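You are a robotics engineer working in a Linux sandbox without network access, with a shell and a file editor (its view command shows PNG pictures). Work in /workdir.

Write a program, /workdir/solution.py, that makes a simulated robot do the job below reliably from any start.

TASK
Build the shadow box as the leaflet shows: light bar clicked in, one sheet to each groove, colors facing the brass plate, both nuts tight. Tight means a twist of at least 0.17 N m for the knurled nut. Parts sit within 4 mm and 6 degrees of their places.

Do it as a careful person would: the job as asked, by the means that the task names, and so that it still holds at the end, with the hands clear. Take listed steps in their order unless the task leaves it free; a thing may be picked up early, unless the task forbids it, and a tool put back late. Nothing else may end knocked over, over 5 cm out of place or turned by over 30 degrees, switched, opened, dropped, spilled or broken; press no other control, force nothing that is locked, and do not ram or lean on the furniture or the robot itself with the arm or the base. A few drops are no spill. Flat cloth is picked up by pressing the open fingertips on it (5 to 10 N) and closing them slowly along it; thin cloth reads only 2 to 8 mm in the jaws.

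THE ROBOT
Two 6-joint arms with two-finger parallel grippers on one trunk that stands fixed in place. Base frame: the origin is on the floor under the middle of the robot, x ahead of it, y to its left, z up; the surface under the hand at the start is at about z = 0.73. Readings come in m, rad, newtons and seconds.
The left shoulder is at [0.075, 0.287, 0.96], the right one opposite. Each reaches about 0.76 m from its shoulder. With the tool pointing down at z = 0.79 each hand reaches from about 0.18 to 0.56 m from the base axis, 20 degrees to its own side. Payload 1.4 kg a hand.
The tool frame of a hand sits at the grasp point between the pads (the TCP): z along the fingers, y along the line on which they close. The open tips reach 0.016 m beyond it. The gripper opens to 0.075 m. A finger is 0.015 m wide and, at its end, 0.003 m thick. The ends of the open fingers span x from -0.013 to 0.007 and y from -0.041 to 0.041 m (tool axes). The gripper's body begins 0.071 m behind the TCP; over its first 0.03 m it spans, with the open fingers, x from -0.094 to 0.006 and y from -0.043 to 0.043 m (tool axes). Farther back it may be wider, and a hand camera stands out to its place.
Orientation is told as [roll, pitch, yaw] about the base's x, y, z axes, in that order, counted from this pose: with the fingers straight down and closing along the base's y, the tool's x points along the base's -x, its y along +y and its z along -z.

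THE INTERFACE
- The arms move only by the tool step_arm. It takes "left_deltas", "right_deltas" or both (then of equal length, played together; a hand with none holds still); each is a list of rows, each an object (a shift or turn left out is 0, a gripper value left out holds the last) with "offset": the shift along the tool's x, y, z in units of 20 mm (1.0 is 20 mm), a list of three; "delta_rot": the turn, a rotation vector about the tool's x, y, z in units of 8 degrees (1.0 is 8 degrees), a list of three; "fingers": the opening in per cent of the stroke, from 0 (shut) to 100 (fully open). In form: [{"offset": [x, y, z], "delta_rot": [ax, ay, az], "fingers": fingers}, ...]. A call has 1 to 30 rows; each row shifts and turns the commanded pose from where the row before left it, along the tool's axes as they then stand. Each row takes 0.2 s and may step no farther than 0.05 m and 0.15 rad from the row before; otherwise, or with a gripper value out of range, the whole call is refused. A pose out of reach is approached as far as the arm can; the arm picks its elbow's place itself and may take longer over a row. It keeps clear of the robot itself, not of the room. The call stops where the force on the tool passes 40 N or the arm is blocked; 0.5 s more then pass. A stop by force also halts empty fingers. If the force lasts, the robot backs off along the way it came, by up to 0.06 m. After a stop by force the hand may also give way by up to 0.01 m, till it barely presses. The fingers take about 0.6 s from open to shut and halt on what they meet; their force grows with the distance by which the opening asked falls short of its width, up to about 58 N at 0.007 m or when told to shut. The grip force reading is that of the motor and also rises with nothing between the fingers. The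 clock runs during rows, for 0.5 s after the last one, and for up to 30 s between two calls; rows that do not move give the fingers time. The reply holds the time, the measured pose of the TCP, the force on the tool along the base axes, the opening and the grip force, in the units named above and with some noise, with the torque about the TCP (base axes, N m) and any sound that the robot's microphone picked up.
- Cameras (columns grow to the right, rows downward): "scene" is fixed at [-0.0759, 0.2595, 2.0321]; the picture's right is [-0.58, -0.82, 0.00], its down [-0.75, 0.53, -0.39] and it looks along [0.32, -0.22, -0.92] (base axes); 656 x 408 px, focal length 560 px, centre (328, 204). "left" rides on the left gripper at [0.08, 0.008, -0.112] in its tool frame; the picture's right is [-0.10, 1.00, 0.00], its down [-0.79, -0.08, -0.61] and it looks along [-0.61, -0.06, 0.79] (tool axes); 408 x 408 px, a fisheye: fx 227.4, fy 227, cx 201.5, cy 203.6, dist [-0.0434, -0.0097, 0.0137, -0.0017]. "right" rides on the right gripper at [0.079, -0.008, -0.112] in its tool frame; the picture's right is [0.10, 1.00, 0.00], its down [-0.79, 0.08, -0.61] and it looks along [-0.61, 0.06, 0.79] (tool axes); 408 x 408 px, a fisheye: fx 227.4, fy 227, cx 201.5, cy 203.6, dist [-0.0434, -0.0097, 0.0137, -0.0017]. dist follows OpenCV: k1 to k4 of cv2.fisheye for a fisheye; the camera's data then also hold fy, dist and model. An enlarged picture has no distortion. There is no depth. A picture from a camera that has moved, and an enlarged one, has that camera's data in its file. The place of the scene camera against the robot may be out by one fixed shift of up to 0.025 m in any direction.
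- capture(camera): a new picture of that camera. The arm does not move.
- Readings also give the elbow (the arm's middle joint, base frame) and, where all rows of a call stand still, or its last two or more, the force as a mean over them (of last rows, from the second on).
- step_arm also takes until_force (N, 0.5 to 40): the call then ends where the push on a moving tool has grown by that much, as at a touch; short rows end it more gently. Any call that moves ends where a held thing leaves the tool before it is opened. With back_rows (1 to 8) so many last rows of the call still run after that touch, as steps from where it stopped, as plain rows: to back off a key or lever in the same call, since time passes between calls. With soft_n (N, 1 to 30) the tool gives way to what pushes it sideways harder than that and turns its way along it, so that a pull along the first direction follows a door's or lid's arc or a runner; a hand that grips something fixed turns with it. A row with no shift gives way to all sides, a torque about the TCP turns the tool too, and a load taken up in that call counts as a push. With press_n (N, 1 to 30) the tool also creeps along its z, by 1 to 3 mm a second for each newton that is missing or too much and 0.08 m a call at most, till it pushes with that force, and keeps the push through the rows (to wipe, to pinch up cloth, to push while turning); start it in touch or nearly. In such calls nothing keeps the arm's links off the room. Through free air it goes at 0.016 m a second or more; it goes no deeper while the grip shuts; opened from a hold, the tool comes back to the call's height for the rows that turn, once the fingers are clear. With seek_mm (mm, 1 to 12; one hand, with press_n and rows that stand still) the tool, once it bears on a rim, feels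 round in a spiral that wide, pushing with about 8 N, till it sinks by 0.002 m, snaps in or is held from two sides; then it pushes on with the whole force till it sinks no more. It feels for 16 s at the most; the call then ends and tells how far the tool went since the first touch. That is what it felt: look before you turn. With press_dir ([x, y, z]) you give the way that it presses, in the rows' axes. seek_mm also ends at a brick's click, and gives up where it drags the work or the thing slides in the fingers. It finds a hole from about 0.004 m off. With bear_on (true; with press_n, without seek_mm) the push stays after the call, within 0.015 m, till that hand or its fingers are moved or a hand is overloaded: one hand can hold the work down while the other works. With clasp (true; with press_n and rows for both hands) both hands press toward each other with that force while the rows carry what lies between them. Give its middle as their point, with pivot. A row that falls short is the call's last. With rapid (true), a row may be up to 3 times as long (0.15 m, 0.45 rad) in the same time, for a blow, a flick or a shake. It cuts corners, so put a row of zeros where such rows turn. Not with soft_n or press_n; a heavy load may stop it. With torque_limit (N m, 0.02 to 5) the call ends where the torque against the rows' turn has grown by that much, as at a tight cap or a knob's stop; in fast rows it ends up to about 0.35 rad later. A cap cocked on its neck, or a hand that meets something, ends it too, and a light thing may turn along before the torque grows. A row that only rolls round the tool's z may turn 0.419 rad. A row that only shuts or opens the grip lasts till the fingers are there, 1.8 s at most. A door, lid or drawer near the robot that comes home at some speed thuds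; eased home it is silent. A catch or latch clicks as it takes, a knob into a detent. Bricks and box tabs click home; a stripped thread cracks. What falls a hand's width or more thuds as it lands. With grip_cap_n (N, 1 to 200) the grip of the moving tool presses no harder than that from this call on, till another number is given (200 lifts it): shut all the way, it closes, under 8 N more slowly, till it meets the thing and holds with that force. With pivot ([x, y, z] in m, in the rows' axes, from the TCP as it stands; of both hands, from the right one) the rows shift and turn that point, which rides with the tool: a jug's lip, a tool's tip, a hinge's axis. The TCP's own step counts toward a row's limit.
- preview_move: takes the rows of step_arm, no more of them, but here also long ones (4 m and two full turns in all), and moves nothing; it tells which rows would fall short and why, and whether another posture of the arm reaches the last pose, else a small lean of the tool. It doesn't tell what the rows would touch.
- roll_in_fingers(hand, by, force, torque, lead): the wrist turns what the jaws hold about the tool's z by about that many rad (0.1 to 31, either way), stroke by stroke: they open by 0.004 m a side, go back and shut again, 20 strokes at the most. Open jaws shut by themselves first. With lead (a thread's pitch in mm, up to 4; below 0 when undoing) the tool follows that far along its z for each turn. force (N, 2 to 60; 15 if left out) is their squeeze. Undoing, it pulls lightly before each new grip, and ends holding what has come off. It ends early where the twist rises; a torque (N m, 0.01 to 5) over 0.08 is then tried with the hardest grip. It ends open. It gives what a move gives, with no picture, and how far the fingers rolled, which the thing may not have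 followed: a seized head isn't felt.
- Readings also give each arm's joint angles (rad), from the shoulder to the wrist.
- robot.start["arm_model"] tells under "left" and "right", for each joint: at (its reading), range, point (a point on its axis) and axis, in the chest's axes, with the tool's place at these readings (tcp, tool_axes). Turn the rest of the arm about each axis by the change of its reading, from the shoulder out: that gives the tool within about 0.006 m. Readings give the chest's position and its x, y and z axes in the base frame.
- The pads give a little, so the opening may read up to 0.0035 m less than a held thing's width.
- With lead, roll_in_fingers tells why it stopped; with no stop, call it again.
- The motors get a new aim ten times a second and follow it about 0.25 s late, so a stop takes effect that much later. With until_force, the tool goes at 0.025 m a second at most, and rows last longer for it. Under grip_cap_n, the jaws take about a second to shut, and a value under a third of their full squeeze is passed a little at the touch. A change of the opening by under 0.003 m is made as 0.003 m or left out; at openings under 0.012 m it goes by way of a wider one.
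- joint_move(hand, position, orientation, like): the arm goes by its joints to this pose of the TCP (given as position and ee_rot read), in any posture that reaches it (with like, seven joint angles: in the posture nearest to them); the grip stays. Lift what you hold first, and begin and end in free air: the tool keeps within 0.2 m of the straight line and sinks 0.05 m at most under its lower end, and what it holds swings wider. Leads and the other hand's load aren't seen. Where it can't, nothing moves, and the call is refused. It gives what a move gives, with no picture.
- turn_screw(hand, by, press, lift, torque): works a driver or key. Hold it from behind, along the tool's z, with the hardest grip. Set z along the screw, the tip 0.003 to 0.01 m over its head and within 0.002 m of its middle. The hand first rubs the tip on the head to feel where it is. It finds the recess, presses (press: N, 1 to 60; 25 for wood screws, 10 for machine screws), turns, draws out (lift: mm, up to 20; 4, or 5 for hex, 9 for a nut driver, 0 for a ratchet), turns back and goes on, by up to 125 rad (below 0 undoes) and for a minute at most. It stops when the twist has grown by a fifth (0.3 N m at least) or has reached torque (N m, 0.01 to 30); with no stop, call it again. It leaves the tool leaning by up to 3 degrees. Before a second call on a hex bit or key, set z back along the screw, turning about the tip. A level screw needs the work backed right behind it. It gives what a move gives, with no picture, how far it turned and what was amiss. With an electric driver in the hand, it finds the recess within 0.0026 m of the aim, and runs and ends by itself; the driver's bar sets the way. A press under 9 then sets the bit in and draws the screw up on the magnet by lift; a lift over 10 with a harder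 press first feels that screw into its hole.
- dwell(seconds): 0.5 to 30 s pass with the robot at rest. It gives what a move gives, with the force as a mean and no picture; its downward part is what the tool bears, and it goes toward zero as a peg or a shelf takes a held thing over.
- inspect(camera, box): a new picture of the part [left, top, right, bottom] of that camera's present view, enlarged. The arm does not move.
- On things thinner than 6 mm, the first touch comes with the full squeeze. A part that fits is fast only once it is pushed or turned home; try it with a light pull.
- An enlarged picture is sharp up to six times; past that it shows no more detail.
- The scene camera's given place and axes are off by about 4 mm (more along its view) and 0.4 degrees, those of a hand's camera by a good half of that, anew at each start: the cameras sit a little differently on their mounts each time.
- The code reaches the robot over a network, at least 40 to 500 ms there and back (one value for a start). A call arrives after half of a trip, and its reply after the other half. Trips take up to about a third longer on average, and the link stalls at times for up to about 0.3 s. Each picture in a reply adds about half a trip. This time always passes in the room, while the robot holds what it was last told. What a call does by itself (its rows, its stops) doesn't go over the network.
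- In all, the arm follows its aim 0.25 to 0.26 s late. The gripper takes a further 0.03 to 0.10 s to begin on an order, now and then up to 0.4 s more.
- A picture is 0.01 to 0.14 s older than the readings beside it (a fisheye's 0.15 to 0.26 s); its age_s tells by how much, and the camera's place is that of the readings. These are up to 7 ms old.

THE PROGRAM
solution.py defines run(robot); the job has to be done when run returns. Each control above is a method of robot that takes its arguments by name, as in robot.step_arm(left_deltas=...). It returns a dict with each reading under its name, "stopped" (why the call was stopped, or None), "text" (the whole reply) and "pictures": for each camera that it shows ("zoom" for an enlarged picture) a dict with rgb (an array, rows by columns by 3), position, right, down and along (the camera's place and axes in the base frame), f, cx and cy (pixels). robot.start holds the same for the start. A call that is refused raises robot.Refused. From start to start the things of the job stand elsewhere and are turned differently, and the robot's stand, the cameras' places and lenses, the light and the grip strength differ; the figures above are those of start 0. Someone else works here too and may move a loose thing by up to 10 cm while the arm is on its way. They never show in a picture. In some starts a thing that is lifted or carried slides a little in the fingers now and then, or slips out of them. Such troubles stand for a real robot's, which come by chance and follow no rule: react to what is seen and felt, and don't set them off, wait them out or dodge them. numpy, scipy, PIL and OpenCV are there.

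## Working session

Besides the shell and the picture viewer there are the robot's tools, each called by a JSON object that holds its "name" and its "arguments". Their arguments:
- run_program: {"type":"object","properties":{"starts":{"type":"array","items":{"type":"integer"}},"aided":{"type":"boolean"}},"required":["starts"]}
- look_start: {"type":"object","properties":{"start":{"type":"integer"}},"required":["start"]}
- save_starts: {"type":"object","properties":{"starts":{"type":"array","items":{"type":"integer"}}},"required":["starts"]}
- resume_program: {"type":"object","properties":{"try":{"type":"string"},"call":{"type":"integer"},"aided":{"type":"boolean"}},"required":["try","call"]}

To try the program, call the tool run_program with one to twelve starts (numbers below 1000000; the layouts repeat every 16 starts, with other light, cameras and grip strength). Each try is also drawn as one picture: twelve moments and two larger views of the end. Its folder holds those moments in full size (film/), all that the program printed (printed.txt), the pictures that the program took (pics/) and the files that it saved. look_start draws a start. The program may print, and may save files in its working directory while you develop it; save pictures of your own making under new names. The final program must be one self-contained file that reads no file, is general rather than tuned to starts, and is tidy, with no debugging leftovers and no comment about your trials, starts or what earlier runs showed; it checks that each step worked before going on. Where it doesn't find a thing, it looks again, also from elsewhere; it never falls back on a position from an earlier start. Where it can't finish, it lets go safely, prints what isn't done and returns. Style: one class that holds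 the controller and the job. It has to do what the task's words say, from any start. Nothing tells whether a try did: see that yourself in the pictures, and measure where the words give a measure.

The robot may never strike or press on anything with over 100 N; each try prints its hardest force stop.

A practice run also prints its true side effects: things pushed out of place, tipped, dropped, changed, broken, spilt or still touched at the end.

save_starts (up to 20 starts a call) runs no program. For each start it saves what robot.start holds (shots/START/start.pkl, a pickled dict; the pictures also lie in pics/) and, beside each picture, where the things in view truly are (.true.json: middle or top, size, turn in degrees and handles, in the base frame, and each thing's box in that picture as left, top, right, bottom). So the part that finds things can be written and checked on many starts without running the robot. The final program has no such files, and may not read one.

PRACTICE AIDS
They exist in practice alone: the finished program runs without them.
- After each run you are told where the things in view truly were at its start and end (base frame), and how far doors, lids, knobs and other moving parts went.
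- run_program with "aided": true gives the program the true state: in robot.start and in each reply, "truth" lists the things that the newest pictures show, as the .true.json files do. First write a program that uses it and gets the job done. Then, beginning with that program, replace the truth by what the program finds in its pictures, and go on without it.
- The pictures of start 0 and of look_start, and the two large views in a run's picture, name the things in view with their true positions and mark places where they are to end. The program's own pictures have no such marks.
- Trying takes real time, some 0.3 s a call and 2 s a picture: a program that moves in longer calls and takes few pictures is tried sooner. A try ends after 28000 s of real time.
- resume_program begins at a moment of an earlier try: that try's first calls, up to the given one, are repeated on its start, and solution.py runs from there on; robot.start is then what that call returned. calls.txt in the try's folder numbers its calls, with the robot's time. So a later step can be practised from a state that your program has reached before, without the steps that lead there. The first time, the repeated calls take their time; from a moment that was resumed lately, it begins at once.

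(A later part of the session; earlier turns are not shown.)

```bash
cd /workdir; cat src/h_hold.py src/i_seat.py
```

```text
    # ------------------------------------------------------------ taking hold

    def holds(self, hand, name):
        """Tells if the fingers' gap is the part's width; a fallen plate may be held aslant."""
        form = self.parts[name].form
        closing = self.where(hand)[:3, 1] @ self.where(name)[:3, :3]
        width = np.ptp(form.corners[:, 2]) if abs(closing[2]) > 0.9 else form.width
        slant = 8 * MM * (name in self.toppled - LOOSE.keys())
        return max(width - 3.5 * MM, 0.6 * MM) < self.arms[hand].gap < width + slant + 2 * MM

    def take_hold(self, hand, name, grasp, gap, way=Z, start=0.035):
        """Brings the open fingers round a part, looking at it on the way, and shuts them."""
        way = self.where(name)[:3, :3] @ way
        strays = [(name, spread(k, k, k, 0.7 * k, 0.7 * k, 0.7 * k)) for k in (6, 10, 14)
                  if name in self.strayed | self.toppled]
        self.grip(hand, gap)
        self.travel(hand, frame(start * way) @ self.where(name) @ grasp)
        heights = [start, *np.arange(0.022, start, 0.03)[::-1], 0]
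        for leg in zip(heights, heights[1:]):
            doubt = 4 if leg[1] else 1
            self.loosen(name, spread(doubt, doubt, doubt / 4, yaw=doubt / 2))
            if not self.look(hand, name, strays=strays):
                raise Setback(f"the {name} is not where it was", name)
            self.glide(hand, *[frame(height * way) @ self.where(name) @ grasp for height in leg],
                       pace=0.008)
        self.grip(hand, 0)
        if not self.holds(hand, name):
            self.grip(hand, gap)
            raise Setback(f"the fingers have missed the {name}", name)

    def take_over(self, hand, name, grasp):
        """Enters a part as held: the pads have centred and squared it."""
        askew = twist_of(inverse(self.where(hand)) @ self.where(name) @ grasp)
        self.put(name, nudge(askew * (1, 0, 1, 0, 1, 0)) @ inverse(grasp), spread(), hand)
        self.loosen(name, spread(1, 0.3, 1, 0.5, 1.5, 1))
        self.unlearn(hand, WEIGHT, 0.0, 1.0)
        self.arms[hand].origin = self.where(hand)
        self.relax(hand)

    def attach(self, name, parent, doubt):
        self.put(name, inverse(self.where(parent)) @ self.where(name), doubt, parent)

    def relax(self, hand):
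        """Takes the strain out of an arm that has been held back."""
        self.play(hand, [self.arms[hand].joints])

    def rise(self, hand, height):
        """Goes up as far as the arm reaches, and takes a load out from under the robot's shelf."""
        outward = [SHELF_FRONT + 0.035 - self.outline(name)[:, 0].min() for name in self.load(hand)]
        poses = [spot(max([0, *outward]), 0, h) @ self.where(hand)
                 for h in np.arange(height, 0.025, -0.01)]
        self.glide(hand, self.first_reached(hand, poses, 0.04))

    def take(self, name, hand, plans, gap, height, makeshift=()):
        """Picks a part up, with the given hand if it may; returns the hand and the part's place.

        For either hand, plans lists the (cost, grasp, place) to choose from.
        """
        self.begin(name)
        if name in self.toppled:
            self.set_right(name, plans, gap, height, makeshift)
        part, here, plinth = self.parts[name], self.where(name), self.where("plinth")
        held = part.parent in HANDS
        hand = part.parent if held else hand if part.parent == "plinth" else self.nearer_hand(name)
        self.park(OTHER[hand])
        plans = plans(hand)
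        if held:
            plans = [(cost + 5 * np.linalg.norm(twist_of(part.pose @ grasp)[3:]),
                      inverse(part.pose), place) for cost, grasp, place in plans]
        starts = [] if held else [lifted(here, rise * MM) for rise in (0, 4, 35)]
        options = []
        for cost, grasp, place in plans:
            end = plinth @ place
            options.append((cost - 0.1 * here[:3, 0] @ end[:3, 0],
                            [pose @ grasp for pose in (*starts, end, lifted(end, height))]))
        _, grasp, place = plans[self.best_pose(hand, options, gap - 6 * MM, [name])[0]]
        if not held:
            self.take_hold(hand, name, grasp, gap)
            self.take_over(hand, name, grasp)
            if height:
                self.rise(hand, height)
        return hand, place

    # ------------------------------------------------------------ righting what has toppled

    def set_right(self, name, plans, gap, height, makeshift):
        """Gets a toppled part into a proper grasp, if need be by way of a makeshift one."""
        self.park_both()
        plinth, proper = self.where("plinth"), {hand: [] for hand in HANDS}
        for hand in HANDS:
            for cost, grasp, place in plans(hand):
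                option = cost, [lifted(plinth @ place, h) @ grasp for h in (0, height)]
                _, cost = self.best_pose(hand, [option], gap - 6 * MM, [name])
                proper[hand].append((cost, grasp))
        if self.parts[name].parent not in HANDS:
            opening = 18 * MM if name in SHEETS else max(gap + 4 * MM, 28 * MM)
            self.take_up(name, proper, makeshift, opening)
        if name in self.toppled:
            self.pass_on(name, proper, gap)

    def take_up(self, name, proper, makeshift, gap):
        """Picks a toppled part up with whichever hand and grasp get round it."""
        self.find_front(self.nearer_hand(name), name)
        self.park_both()
        here, choices = self.where(name), []
        jaws = TIP - 2 * MM * Z + np.outer(np.linspace(-0.5, 0.5, 7) * gap, Y)
        for hand in HANDS:
            plans = [(cost + abs(lean) / 20, grasp, grasp @ swivel(0.75 * TIP, X * lean * DEG))
                     for cost, grasp in proper[hand] + [(1.5, grasp) for grasp in makeshift]
                     for lean in ([0] if name in LOOSE else range(-40, 41, 10))]
            pinched = self.taken(np.array([carry(here @ plan[2], jaws) for plan in plans]), name)
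            options = [(cost + 10 * other.any(), [here @ pose, here @ pose @ spot(z=-0.035)])
                       for (cost, _, pose), other in zip(plans, pinched)]
            number, cost = self.best_pose(hand, options, gap - 4 * MM, [name])
            choices.append((cost, hand, *plans[number][1:]))
        cost, hand, grasp, pose = min(choices, key=lambda choice: choice[0])
        if cost > 20:
            raise Setback(f"the fingers do not get round the {name}", name)
        self.take_hold(hand, name, pose, gap, -pose[:3, 2])
        self.take_over(hand, name, grasp)
        if any(grasp is other for _, other in proper[hand]):
            self.toppled.remove(name)
        self.rise(hand, 0.1)

    def meet(self, giver, name, grasp):
        """Holds a part out so that the other hand has room to take it by a grasp."""
        taker, hold, options = OTHER[giver], self.parts[name].pose, []
        centre = carry(hold, self.parts[name].form.corners.mean(0))
        for axes in Rotation.random(3000, self.rng).as_matrix():
            tool = frame((0.38, 0, 1.02), axes) @ frame(-centre)
            other = tool @ hold @ grasp
            inward = HANDS[giver] * (tool - other)[1, 2] + (tool + other)[2, 2]
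            if inward < 0:
                postures = [self.joints_for(taker, other @ spot(z=z)) for z in (0, -0.075)]
                arms = (arm_points(giver, self.joints_for(giver, tool)),
                        arm_points(taker, postures[0]))
                wrists = np.vstack([links[-1] for links in arms])
                crowding = np.exp(max(0.17 - cdist(*arms).min(), 0.18 - wrists[:, 0].min()) / 0.015)
                options.append((inward / 2 + 3 * strain(postures) + crowding,
                                [tool, tool @ spot(z=-0.04)]))
        self.park(taker)
        self.travel(giver, options[self.best_pose(giver, options)[0]][1][0])

    def pass_on(self, name, proper, gap):
        """Hands a part over to the other hand, which takes it by one of its proper grasps."""
        giver, hold = self.parts[name].parent, self.parts[name].pose
        taker, hands = OTHER[giver], (self.things()[giver], hand_shape(round(gap / MM)))
        costs = [cost + np.exp(1 - room_between(*hands, hold @ grasp) / (5 * MM))
                 for cost, grasp in proper[taker]]
        grasp = proper[taker][np.argmin(costs)][1]
        self.meet(giver, name, grasp)
        self.take_hold(taker, name, grasp, gap, start=0.075)
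        self.take_over(taker, name, grasp)
        self.toppled.remove(name)
        self.grip(giver, self.arms[giver].gap + 0.014)
        self.glide(giver, self.where(giver) @ spot(z=-0.04))
        self.park_both()

    # ------------------------------------------------------------ sliding things over the table

    def haul(self, hand, poses):
        """Moves against friction in short legs, each led by the level force that the last took."""
        arm, last = self.arms[hand], self.where(hand)
        for pose in [*poses, poses[-1]]:
            count = int(np.linalg.norm((pose - last)[:3, 3]) / 0.022) + 1
            for k in range(count):
                give = (screws(hand, arm.joints) / STIFFNESS).T
                load = np.linalg.lstsq(give, arm.wish - arm.joints, rcond=1e-3)[0]
                lead = (give @ (load * (1, 1, 0, 1, 1, 1))).clip(-0.15, 0.15)
                goal = self.joints_for(hand, lifted(between(last, pose, (k + 1) / count), MM))
                self.play(hand, np.linspace(arm.wish, goal + 0.8 * lead, 4)[1:], free=False)
            last = pose

    def drag(self, hand, name, grasp, poses):
        """Pinches a wall of a thing and slides the thing through these poses."""
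        gap = self.parts[name].form.width + 5.5 * MM
        self.take_hold(hand, name, grasp, gap)
        self.attach(name, hand, spread(1, 1, 1, 1, 1, 1))
        try:
            self.haul(hand, [pose @ grasp for pose in poses])
        finally:
            pose = self.where(name)
            self.put(name, spot(*pose[:2, 3], TABLE, heading(pose)), spread(5, 5, yaw=4))
            self.relax(hand)
            self.grip(hand, gap)
        self.rise(hand, 0.035)
        if not self.look(hand, name):
            raise Setback(f"the {name} has not come along", name)

    def face_plinth(self):
        """Turns the plinth's brass plate to the robot, where both hands reach all of it."""
        x, y, _ = self.middle
        goal = spot(max(0.28, x - 0.135), y - np.clip(y, -0.02, 0.02), TABLE, -np.pi / 2)
        for _ in range(5):
            self.find_plinth()
            pose = self.where("plinth")
            angle = wrap(heading(goal) - heading(pose))
            if abs(angle) < 6 * DEG and np.linalg.norm((pose - goal)[:3, 3]) < 0.015:
                return
            ways, plans = [], []
            for side, midway, share in product(both(1), (0.33, 0.36, 0.39, 0.42), (1, 0.5)):
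                grasp = pinch((-20 * side, 50.8, 20.7), np.pi / 2 * (1 - side))
                poses = [spot(max(midway, x - 0.12), y, TABLE, heading(pose) + share * angle * k)
                         for k in np.linspace(0, 1, 9)] + [goal] * (share == 1)
                ways.append((1 - share + abs(midway - pose[0, 3]), grasp, poses))
            starts = [lifted(pose, 0.025), pose]
            options = [(cost, [lifted(stage @ grasp, 0.01) for stage in starts + poses])
                       for cost, grasp, poses in ways]
            for hand in HANDS:
                number, cost = self.best_pose(hand, options, 0.028, ["plinth"])
                plans.append((cost, hand, *ways[number][1:]))
            _, hand, grasp, poses = min(plans, key=lambda plan: plan[0])
            self.park(OTHER[hand])
            self.drag(hand, "plinth", grasp, poses)
        raise Setback("the plinth does not turn", "plinth")

    def slide_tray(self, hand, distance):
        """Slides a hand's tray away from the robot by its rim, or toward it."""
        name = TRAYS[hand]
        self.begin(name, hand)
        start = self.where(name)
        goal = spot(distance) @ start
        grasps = [pinch((x, y, 5.5), yaw) for x in (0, -30, 30, -56, 56, -90, 90)
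                  for y in both(158.1) for yaw in (0, np.pi)]
        poses = [lifted(start, 0.035), start, between(start, goal, 0.5), goal]
        options = [(abs(grasp[0, 3]) * 10 + 0.3 * ((start @ grasp - start)[0, 3] * distance < 0),
                    [pose @ grasp for pose in poses]) for grasp in grasps]
        grasp = grasps[self.best_pose(hand, options, 9 * MM, [name])[0]]
        try:
            self.drag(hand, name, grasp, [goal])
        finally:
            self.slid[hand] += (self.where(name) - start)[0, 3]

    def fetch_tray(self, hand, nearest):
        """Brings a tray to where its hand reaches the racks."""
        x = self.where(TRAYS[hand])[0, 3]
        if not nearest - 0.012 < x < 0.425:
            self.slide_tray(hand, np.clip(x, nearest, 0.41) - x)

    def return_trays(self):
        for hand in HANDS:
            while abs(self.slid[hand]) > 0.03:
                self.slide_tray(hand, -self.slid[hand])
        self.park_both()

    # ------------------------------------------------------------ setting in

    def foot(self, name):
        corners = self.parts[name].form.corners
        return corners[corners[:, 2] < MM]

    def off_place(self, name, place):
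        """How far a part's foot is beside and above its place on the plinth."""
        foot = self.foot(name)
        shifts = carry(inverse(self.where("plinth") @ place) @ self.where(name), foot) - foot
        return np.linalg.norm(shifts[:, :2], axis=1).max(), shifts[:, 2].mean()

    def over(self, name, place, height=0.0):
        """The tool's pose that holds a part over its place on the plinth."""
        return lifted(self.where("plinth") @ place, height) @ inverse(self.parts[name].pose)

    def sight(self, name, stray, views=2):
        """Measures a part against the plinth; of two cameras, the first has the better view."""
        self.loosen("plinth", spread(1, 1, yaw=0.5))
        middle = carry(self.where(name), self.foot(name)).mean(0)
        about = np.vstack([self.outline(name), middle + 0.06 * np.vstack([COMPASS, Z, -Z])])
        strays, seen = [(name, stray), ("plinth", spread(6, 6, yaw=3))], 0
        for camera in self.cameras * 2:
            if seen < min(views, len(self.cameras)):
                seen += self.look(camera, name, *self.woodwork("plinth", name), about=about,
                                  strays=strays * (camera == self.cameras[0]))
        if not seen:
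            raise Setback(f"the {name} is not seen over its place", name, "plinth")

    def sight_load(self, name):
        if not self.holds(self.parts[name].parent, name):
            raise Setback(f"the {name} has slipped from the fingers", name)
        self.loosen(name, spread(0.5, 0.2, 0.5, 0.4, 0.7, 0.3))
        self.sight(name, spread(7, 0.2, 5, 0.5, 4, 3))

    def post_cameras(self, hand, name, place, yaws):
        """Lets the other hand watch a part's foot at a place, if it can face one of the yaws."""
        foot = carry(self.where("plinth") @ place, self.foot(name))
        spots = np.vstack(np.linspace(foot, foot.mean(0), 4)[:3])
        watching = len(yaws) and self.watch(OTHER[hand], spots, yaws)
        self.cameras = [OTHER[hand], hand] if watching else [hand]

    def bring(self, hand, name, place, rim, yaws=()):
        """Carries a part over its place, and measures it there."""
        poses = [self.over(name, place, rim + height * MM) for height in (35, 30, 25, 20, 15)]
        self.travel(hand, self.first_reached(hand, poses, 0.06))
        self.post_cameras(hand, name, lifted(place, rim + 8 * MM), yaws)
        self.sight_load(name)

    def dab(self, hand, name, place, rim, toe):
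        """Tries a part on an opening; a toe goes in first and is drawn to its end of the slot."""
        def tipped(angle, inset, depth):
            tilt = frame(toe - inset * MM * unit(toe)) @ spin(np.cross(Z, unit(toe)) * angle * DEG)
            return lifted(place, rim - depth * MM) @ tilt @ frame(-toe)

        self.glide(hand, self.over(name, tipped(2, 1.5, -3)))
        if self.off_place(name, tipped(2, 1.5, -3))[0] < 1.8 * MM:
            moves = (2, 1.5, 3), (2, -1.5, 3.5), (1, -1.5, 4), (0, 0, 7)
            self.glide(hand, *[self.over(name, tipped(*move)) for move in moves], pace=2 * MM,
                       free=False)
        beside, above = self.off_place(name, place)
        return beside < 8 * MM and above < max(rim - 4.5 * MM, 2.5 * MM)

    def sink(self, hand, name, place, height):
        """Lowers a part to a height over its place, and tells if it has got there."""
        self.glide(hand, self.over(name, place, height), pace=6 * MM, free=False)
        return self.off_place(name, place)[1] < height + 5 * MM

    def enter(self, hand, name, place, rim, toe=0 * Z, stages=()):
        """Works a part into an opening, whose rim it meets at this height, and down by stages."""
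        for attempt in range(24):
            if attempt % 3 == 0:
                self.glide(hand, self.over(name, place, rim + 8 * MM))
                self.sight_load(name)
            if self.dab(hand, name, place, rim, toe * (-1) ** (attempt // 6)):
                if all(self.sink(hand, name, place, height * MM) for height in stages):
                    return
        raise Setback(f"the {name} does not go in")

    def press(self, hand, name, place, force):
        """Pushes a part down on its place and returns how high above it the part stays."""
        self.sink(hand, name, place, 0)
        self.play(hand, [self.arms[hand].wish] * 3, free=False, push=-force * Z)
        return self.off_place(name, place)[1]

    def stir(self, hand, name, place):
        """Lowers a part, and leads it round ever more widely while it is caught on a ledge."""
        home = self.over(name, place, -1.5 * MM)
        for radius in (0, 3, 6, 9, 12):
            circle = [spot(x * MM, y * MM) @ home for x, y, _ in ring(0, 0, 0, radius, 8) if radius]
            self.glide(hand, *circle, home, pace=6 * MM, free=False)
            if self.off_place(name, place)[1] < 2.5 * MM:
                break

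    def confirm(self, name, place, aside, height):
        beside, above = self.off_place(name, place)
        if beside > aside or above > height:
            raise Setback(f"the {name} is not in its place")

    def let_go(self, hand, name, place, gap, doubt):
        self.relax(hand)
        self.put(name, place, doubt, "plinth")
        self.grip(hand, gap)
        self.unlearn(hand, WEIGHT, 0.0, 0.3)
        self.rise(hand, 0.04)

    def leave(self, hand, name, place, gap, doubt):
        """Lets go of a part that is home, and sees that it stays there."""
        self.let_go(hand, name, place, gap, doubt)
        self.sight(name, spread(3, 3, 5, 1, 2, 1), views=1)
        self.confirm(name, place, 4 * MM, 2.5 * MM)
        self.put(name, place, doubt, "plinth")
        self.stand_back(OTHER[hand])

    def set_down(self, hand, name, place, gap):
        """Stands a part where the other hand reaches it."""
        self.bring(hand, name, place, 0)
        self.glide(hand, self.over(name, place, 5 * MM))
        self.glide(hand, self.over(name, place, -4 * MM), pace=2 * MM, free=False)
        self.let_go(hand, name, place, gap, spread(2, 2, yaw=2))
        self.park(hand)
```

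```bash
cd /workdir; cat src/j_steps.py src/k_main.py; cat dev/build.sh; ls dev src
```

```text
    # ------------------------------------------------------------ the leaflet's steps

    def fit_bar(self):
        def plans(_):
            return [(tilt / 50 + abs(x) / 500, pinch((x, 0, 9), yaw, tilt * DEG),
                     spot(0, 35 * MM, 22 * MM, way)) for x, yaw, tilt, way
                    in product((-20, 0, 20), (0, np.pi), (0, 10, 20), (0, np.pi))]

        name = "light bar"
        self.begin(name)
        if self.parts[name].parent == "wood tray":
            self.fetch_tray("right", 0)
        lying = [spin(-X * np.pi / 2) @ pinch((x, -9, -2.8), yaw, tilt * DEG)
                 for tilt in (0, 10) for x in both(35) for yaw in (0, np.pi)]
        hand, place = self.take(name, "right", plans, 22 * MM, 0.04, lying)
        self.bring(hand, name, place, 4.5 * MM, fan(45, 30) * HANDS[hand])
        self.enter(hand, name, place, 4.5 * MM)
        for force in (8, 14, 20, 26, 32):
            self.press(hand, name, place, force)
            if "heard: snap" in self.reply["text"]:
                self.let_go(hand, name, place, 14 * MM, spread(0.3, 0.3, 1))
                return self.stand_back(OTHER[hand])
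        self.let_go(hand, name, lifted(place, 2 * MM), 14 * MM, spread(0.5, 0.5, 1))
        raise Setback("the light bar has not clicked")

    def take_to(self, hand, name, plans, gap, height, makeshift):
        """Gets a part into one given hand; the other may have to stand it on the box first."""
        first, place = self.take(name, hand, plans, gap, height, makeshift)
        if first == hand:
            return place
        self.set_down(first, name, place, gap)
        return self.take(name, hand, plans, gap, height)[1]

    def fit_side(self, hand):
        def plans(taker):
            slot = spot(-78.25 * MM * side, 0, 8 * MM, np.pi / 2 * (1 - side))
            halts = [spot(x * MM * side, y * MM, 26 * MM, side * np.pi / 2)
                     for x, y in ((0, 0), (0, -30), (15, -40))]
            return [(abs(tilt) / 40 + k / 10,
                     pinch((0, 21 * HANDS[taker], 110), 90 * DEG * HANDS[taker], tilt * DEG), place)
                    for tilt in (-10, 0, 10, 20, 30)
                    for k, place in enumerate([slot] if taker == hand else halts)]

        name, side = hand + " side", HANDS[hand]
        place = self.take_to(hand, name, plans, 26 * MM, 0.05, edge_pinches(50, 107, np.pi / 2))
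        self.bring(hand, name, place, 18 * MM, fan(60, 60) * side)
        self.enter(hand, name, place, 18 * MM, -50 * MM * side * Y, [4])
        for force in (4, 10, 20):
            if self.press(hand, name, place, force) < 1.5 * MM:
                break
        self.sight_load(name)
        self.confirm(name, place, 10 * MM, 8 * MM)
        self.leave(hand, name, place, 21 * MM, spread(0.3, 0.3, 0.3, 0.1, 0.12, 0.2))

    def sort_trays(self):
        for hand, nearest in (("left", 0.345), ("right", 0)):
            self.begin(TRAYS[hand], hand)
            self.fetch_tray(hand, nearest)
            self.sort_sheets(hand)

    def fit_sheet(self, name):
        def plans(taker):
            yaw = np.pi / 2 * (1 - HANDS[taker])
            return [(abs(x) / 500 + tilt / 200, pinch((x, 0, 100), yaw, tilt * DEG), place)
                    for x in (-30, -15, 0, 15, 30) for tilt in range(0, 41, 5)]

        place = spot(0, (3 - list(SHEETS).index(name)) * 14 * MM, 26 * MM)
        hand, _ = self.take(name, "left", plans, 20 * MM, 0.122, edge_pinches(76.4, 100))
        self.bring(hand, name, place, 114 * MM, np.r_[fan(35, 30), fan(130, 15)] * HANDS[hand])
        self.enter(hand, name, place, 114 * MM, stages=[98, 75, 1])
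        self.sight_load(name)
        self.confirm(name, place, 10 * MM, 8 * MM)
        self.leave(hand, name, place, 7 * MM, spread(2, 0.5, 0.5, 0.3, 0.3, 0.3))

    def fit_lid(self):
        """A lid that is on the rods already is not lifted again, as it would jam on them."""
        def plans(_):
            standing = np.pi * round(heading(self.parts[name].pose) / np.pi)
            return [(abs(yaw % 180 - 90) / -300 + tilt / 30,
                     pinch((0, 0, 21), yaw * DEG, tilt * DEG), spot(z=140 * MM, yaw=way))
                    for yaw in range(0, 360, 15) for tilt in (0, 10)
                    for way in ([standing] if threaded else (0, np.pi))]

        name, threaded = "lid", self.parts["lid"].parent == "plinth"
        hand, place = self.take(name, "right", plans, 36 * MM, 0 if threaded else 0.05)
        if threaded:
            self.post_cameras(hand, name, place, fan(60, 60) * HANDS[hand])
        else:
            self.bring(hand, name, place, 27 * MM, fan(60, 60) * HANDS[hand])
            self.enter(hand, name, place, 27 * MM, stages=[12])
        self.stir(hand, name, place)
        self.leave(hand, name, place, 34 * MM, spread(0.5, 0.5, 0.3, 0.2, 0.2, 0.3))

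    def start_nut(self, hand):
        """Slips a nut over a rod, down to where the thread begins."""
        def plans(taker):
            here = heading(self.where(name))
            skew = here - heading(self.where("plinth"))
            targets = [(-99, 0)] if taker == hand else [(-35, -35), (0, -42)]
            lasts = (-45, -30, -60) if taker == hand else (60, 45, 75, 90)
            return [(0.1 * k + tilt / 20,
                     pinch((0, 0, 3 + tilt / 10), first * DEG - here, tilt * DEG),
                     spot(x * MM * side, y * MM, LID_TOP, (last * side - first) * DEG + skew))
                    for first in range(-90, 91, 15) for tilt in (0, 25)
                    for k, last in enumerate(lasts) for x, y in targets]

        name, side = NUTS[hand], HANDS[hand]
        rolled = [spot(z=7.5 * MM, yaw=a * DEG) @ spin(X * np.pi / 2) @ pinch(0 * Z, yaw * DEG)
                  for a in range(0, 360, 15) for yaw in range(0, 360, 90)]
        place = self.take_to(hand, name, plans, 35 * MM, 0.04, rolled)
        self.bring(hand, name, place, 15 * MM)
        self.enter(hand, name, place, 15 * MM)
        if self.press(hand, name, place, 0) < 2.5 * MM:
            self.parts[name].pose = self.parts[name].pose @ spot(z=14 * MM) @ spin(X * np.pi)
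            self.toppled.add(name)
            raise Setback(f"the {name} passes the thread, so it is upside down")
        self.relax(hand)
        self.put(name, lifted(place, 6 * MM), spread(0.3, 0.3, 0.6), "plinth")
        self.grip(hand, 38 * MM)

    def round_nut(self, name, yaw):
        return frame(self.where(name)[:3, 3]) @ pinch((0, 0, 4), yaw)

    def facing(self, hand):
        """The hand's turn about the upright, counted so that it does not jump within its range."""
        middle = -HANDS[hand] * 45 * DEG
        return middle + wrap(heading(self.where(hand) @ frame(rotation=DOWN)) - middle)

    def sweep(self, hand, name):
        """The hand's turns, clockwise, for the longest stroke that it can make on a nut."""
        yaws = np.arange(105, -106, -7.5) * DEG - HANDS[hand] * 45 * DEG
        fine = [self.reaches(hand, self.round_nut(name, yaw), 0.06) for yaw in yaws]
        return max(np.split(yaws, np.flatnonzero(np.diff(fine)) + 1)[not fine[0]::2], key=len)

    def wind_back(self, hand, name, yaw):
        """Turns the open hand round a nut for a new stroke; returns its height over the lid."""
        now = self.facing(hand)
        turns = np.linspace(now, yaw, int(abs(yaw - now) / 0.135) + 2)[1:]
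        self.glide(hand, *[self.round_nut(name, a) for a in turns], pace=0.05)
        self.sight_nut(hand, name)
        self.glide(hand, self.round_nut(name, yaw))
        return self.parts[name].pose[2, 3] - LID_TOP

    def sight_nut(self, hand, name):
        """Measures a nut on its rod, if it can be against the box."""
        self.loosen("plinth", spread(1.5, 1.5, yaw=1))
        self.loosen(name, spread(z=0.25))
        picture = self.photo(hand, carry(self.where(name), 5 * NUT.corners))
        if not any(self.see(picture, name, *others, strays=[("plinth", spread(6, 6, yaw=3))])
                   for others in (self.woodwork("plinth"), [])):
            raise Setback(f"the {name} is not seen on its rod", "plinth")

    def twist(self, hand, name):
        """Turns a nut on in small steps, and tells if it takes the twist that is asked for."""
        proofs = 0
        for yaw in self.facing(hand) - np.arange(1, 26) * 3 * DEG:
            pose = self.round_nut(name, yaw)
            if proofs == 3 or not self.reaches(hand, pose, 0.02):
                break
            self.glide(hand, pose, pace=0.05, free=False, push=-BEARING * Z)
            proofs += self.reply[hand + "_torque"][2] > TIGHT + WRIST_FRICTION
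        return proofs >= 2

    def stroke(self, hand, name, yaws, seating):
        """Turns a nut on; returns the angle and whether it is tight.

        While the nut seats, the hand bears down on it, which keeps the box from turning along.
        """
        self.grip(hand, 0)
        start, tight = self.facing(hand), False
        if self.holds(hand, name):
            try:
                self.play(hand, [self.arms[hand].wish] * 3, free=False, push=-BEARING * Z * seating)
                self.glide(hand, *[self.round_nut(name, yaw) for yaw in yaws], pace=0.05,
                           free=False, push=self.arms[hand].push, torque_limit=1.5 * TIGHT)
            except Setback:
                tight = seating and self.holds(hand, name) and self.twist(hand, name)
        angle = start - self.facing(hand)
        self.relax(hand)
        self.grip(hand, 38 * MM)
        self.parts[name].pose = lifted(self.parts[name].pose, -angle / (2 * np.pi) * PITCH)
        return angle, tight

    def screw(self, hand, slack=-np.inf):
        """Turns a nut till it is tight or stands a given slack over the lid; returns the angle."""
        name, total = NUTS[hand], 0
        self.begin(name, hand)
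        yaws = self.sweep(hand, name)
        if np.linalg.norm((self.where(hand) - self.round_nut(name, 0))[:3, 3]) > 8 * MM:
            self.grip(hand, 38 * MM)
            self.travel(hand, lifted(self.round_nut(name, yaws[0]), 0.025))
            self.sight_nut(hand, name)
        for _ in range(int(70 / (yaws[0] - yaws[-1]))):
            height = self.wind_back(hand, name, yaws[0])
            done = height < slack
            if not done:
                angle, done = self.stroke(hand, name, yaws, height < 3 * MM)
                total += angle
            if done:
                self.rise(hand, 0.03)
                return total
        raise Setback(f"the {name} does not come tight")

    def tighten_nuts(self):
        """Goes from nut to nut, as one may ease the other, till one is found tight as it stands."""
        for count, hand in enumerate([*HANDS] * 4):
            if self.screw(hand) < 65 * DEG and count >= 2:
                return
        raise Setback("the nuts do not stay tight")

    # ------------------------------------------------------------ the whole job

    def steps(self):
        return [("find the parts", self.survey),
                ("turn the plinth", self.face_plinth),
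                ("click in the light bar", self.fit_bar),
                ("set in the right side", partial(self.fit_side, "right")),
                ("set in the left side", partial(self.fit_side, "left")),
                ("tell the sheets apart", self.sort_trays),
                *[(f"slide in the {name}", partial(self.fit_sheet, name)) for name in SHEETS],
                ("put on the lid", self.fit_lid),
                ("start the right nut", partial(self.start_nut, "right")),
                ("run down the right nut", partial(self.screw, "right", 2 * MM)),
                ("start the left nut", partial(self.start_nut, "left")),
                ("tighten the nuts", self.tighten_nuts),
                ("put the trays back", self.return_trays)]

    def recover(self, lost):
        """Draws the hands clear after a setback, and notes what has to be looked for again."""
        for hand in HANDS:
            self.relax(hand)
            for name in self.load(hand):
                if not self.holds(hand, name):
                    self.attach(name, None, spread())
                    lost += (name,)
            with suppress(Setback):
                self.come_clear(hand)
        for name in lost:
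            parent = self.parts[name].parent
            if parent in BASES:
                self.missing.add(parent)
            if parent is None or (parent in BASES and "plinth" not in lost
                                  and name in (*LOOSE, *self.strayed)):
                self.missing.add(name)
            if name not in BASES:
                self.strayed.add(name)

    def attempt(self, step):
        """Tries a step a few times, and tells if it has worked."""
        lost = None
        for _ in range(5):
            try:
                if lost is not None:
                    self.recover(lost)
                step()
                return True
            except Setback as setback:
                print(f"Setback: {setback}.")
                lost = setback.lost
        return False

    def give_up(self, hand):
        """Sets a load down where it was taken from, and moves the hand out of the way."""
        arm = self.arms[hand]
        for name in self.load(hand):
            with suppress(Setback):
                self.travel(hand, lifted(arm.origin, 0.04))
                self.glide(hand, arm.origin, pace=4 * MM, free=False)
            self.attach(name, None, spread())
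        self.grip(hand, arm.gap + 0.012)
        self.stand_back(hand)

    def run(self):
        steps = self.steps()
        while steps and self.attempt(steps[0][1]):
            steps.pop(0)
        if steps:
            for hand in HANDS:
                self.give_up(hand)
            print("Not done: " + ", ".join(title for title, _ in steps) + ".")
        else:
            print("The shadow box is built.")


def run(robot):
    ShadowBoxJob(robot).run()
#!/bin/bash
# usage: dev/build.sh 'python line or file' [run_startN call] -> solution.py
cd /workdir; cat src/[a-y]_*.py | sed 's/evidence=-np.inf)/evidence=-np.inf, count=0, surprise=0.0)/; s/^\( *\)\(fit.evidence = .*\)/\1\2; fit.count, fit.surprise, fit.marks = len(misses), np.linalg.norm(white), marks/' | cat - dev/dbg.py dev/devjob.py > solution.py
if [ -f "$1" ]; then cat "$1" >> solution.py; else echo "$1" >> solution.py; fi
if [ -n "$2" ]; then python3 -c "
import base64,zlib,glob
f=glob.glob('runs/$2/ck_$3.pkl')[0]
print('CK=%r'%base64.b64encode(zlib.compress(open(f,'rb').read())).decode())" >> solution.py; fi
python3 -m py_compile solution.py && echo built
dev:
b_shapes_dims.py
build.sh
dbg.py
devjob.py
e1.py
e10.py
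e11.py
e12.py
e13.py
e14.py
e15.py
e16.py
e17.py
e18.py
e19.py
e2.py
e20.py
e21.py
e22.py
e23.py
e24.py
e25.py
e26.py
e3.py
e4.py
e5.py
e6.py
e7.py
e8.py
e9.py
fit0.py
kin.py
lib0.py
off.py

src:
a_math.py
b_shapes.py
c_vision.py
d_filter.py
e_motion.py
f_plan.py
g_find.py
h_hold.py
i_seat.py
j_steps.py
k_main.py
```

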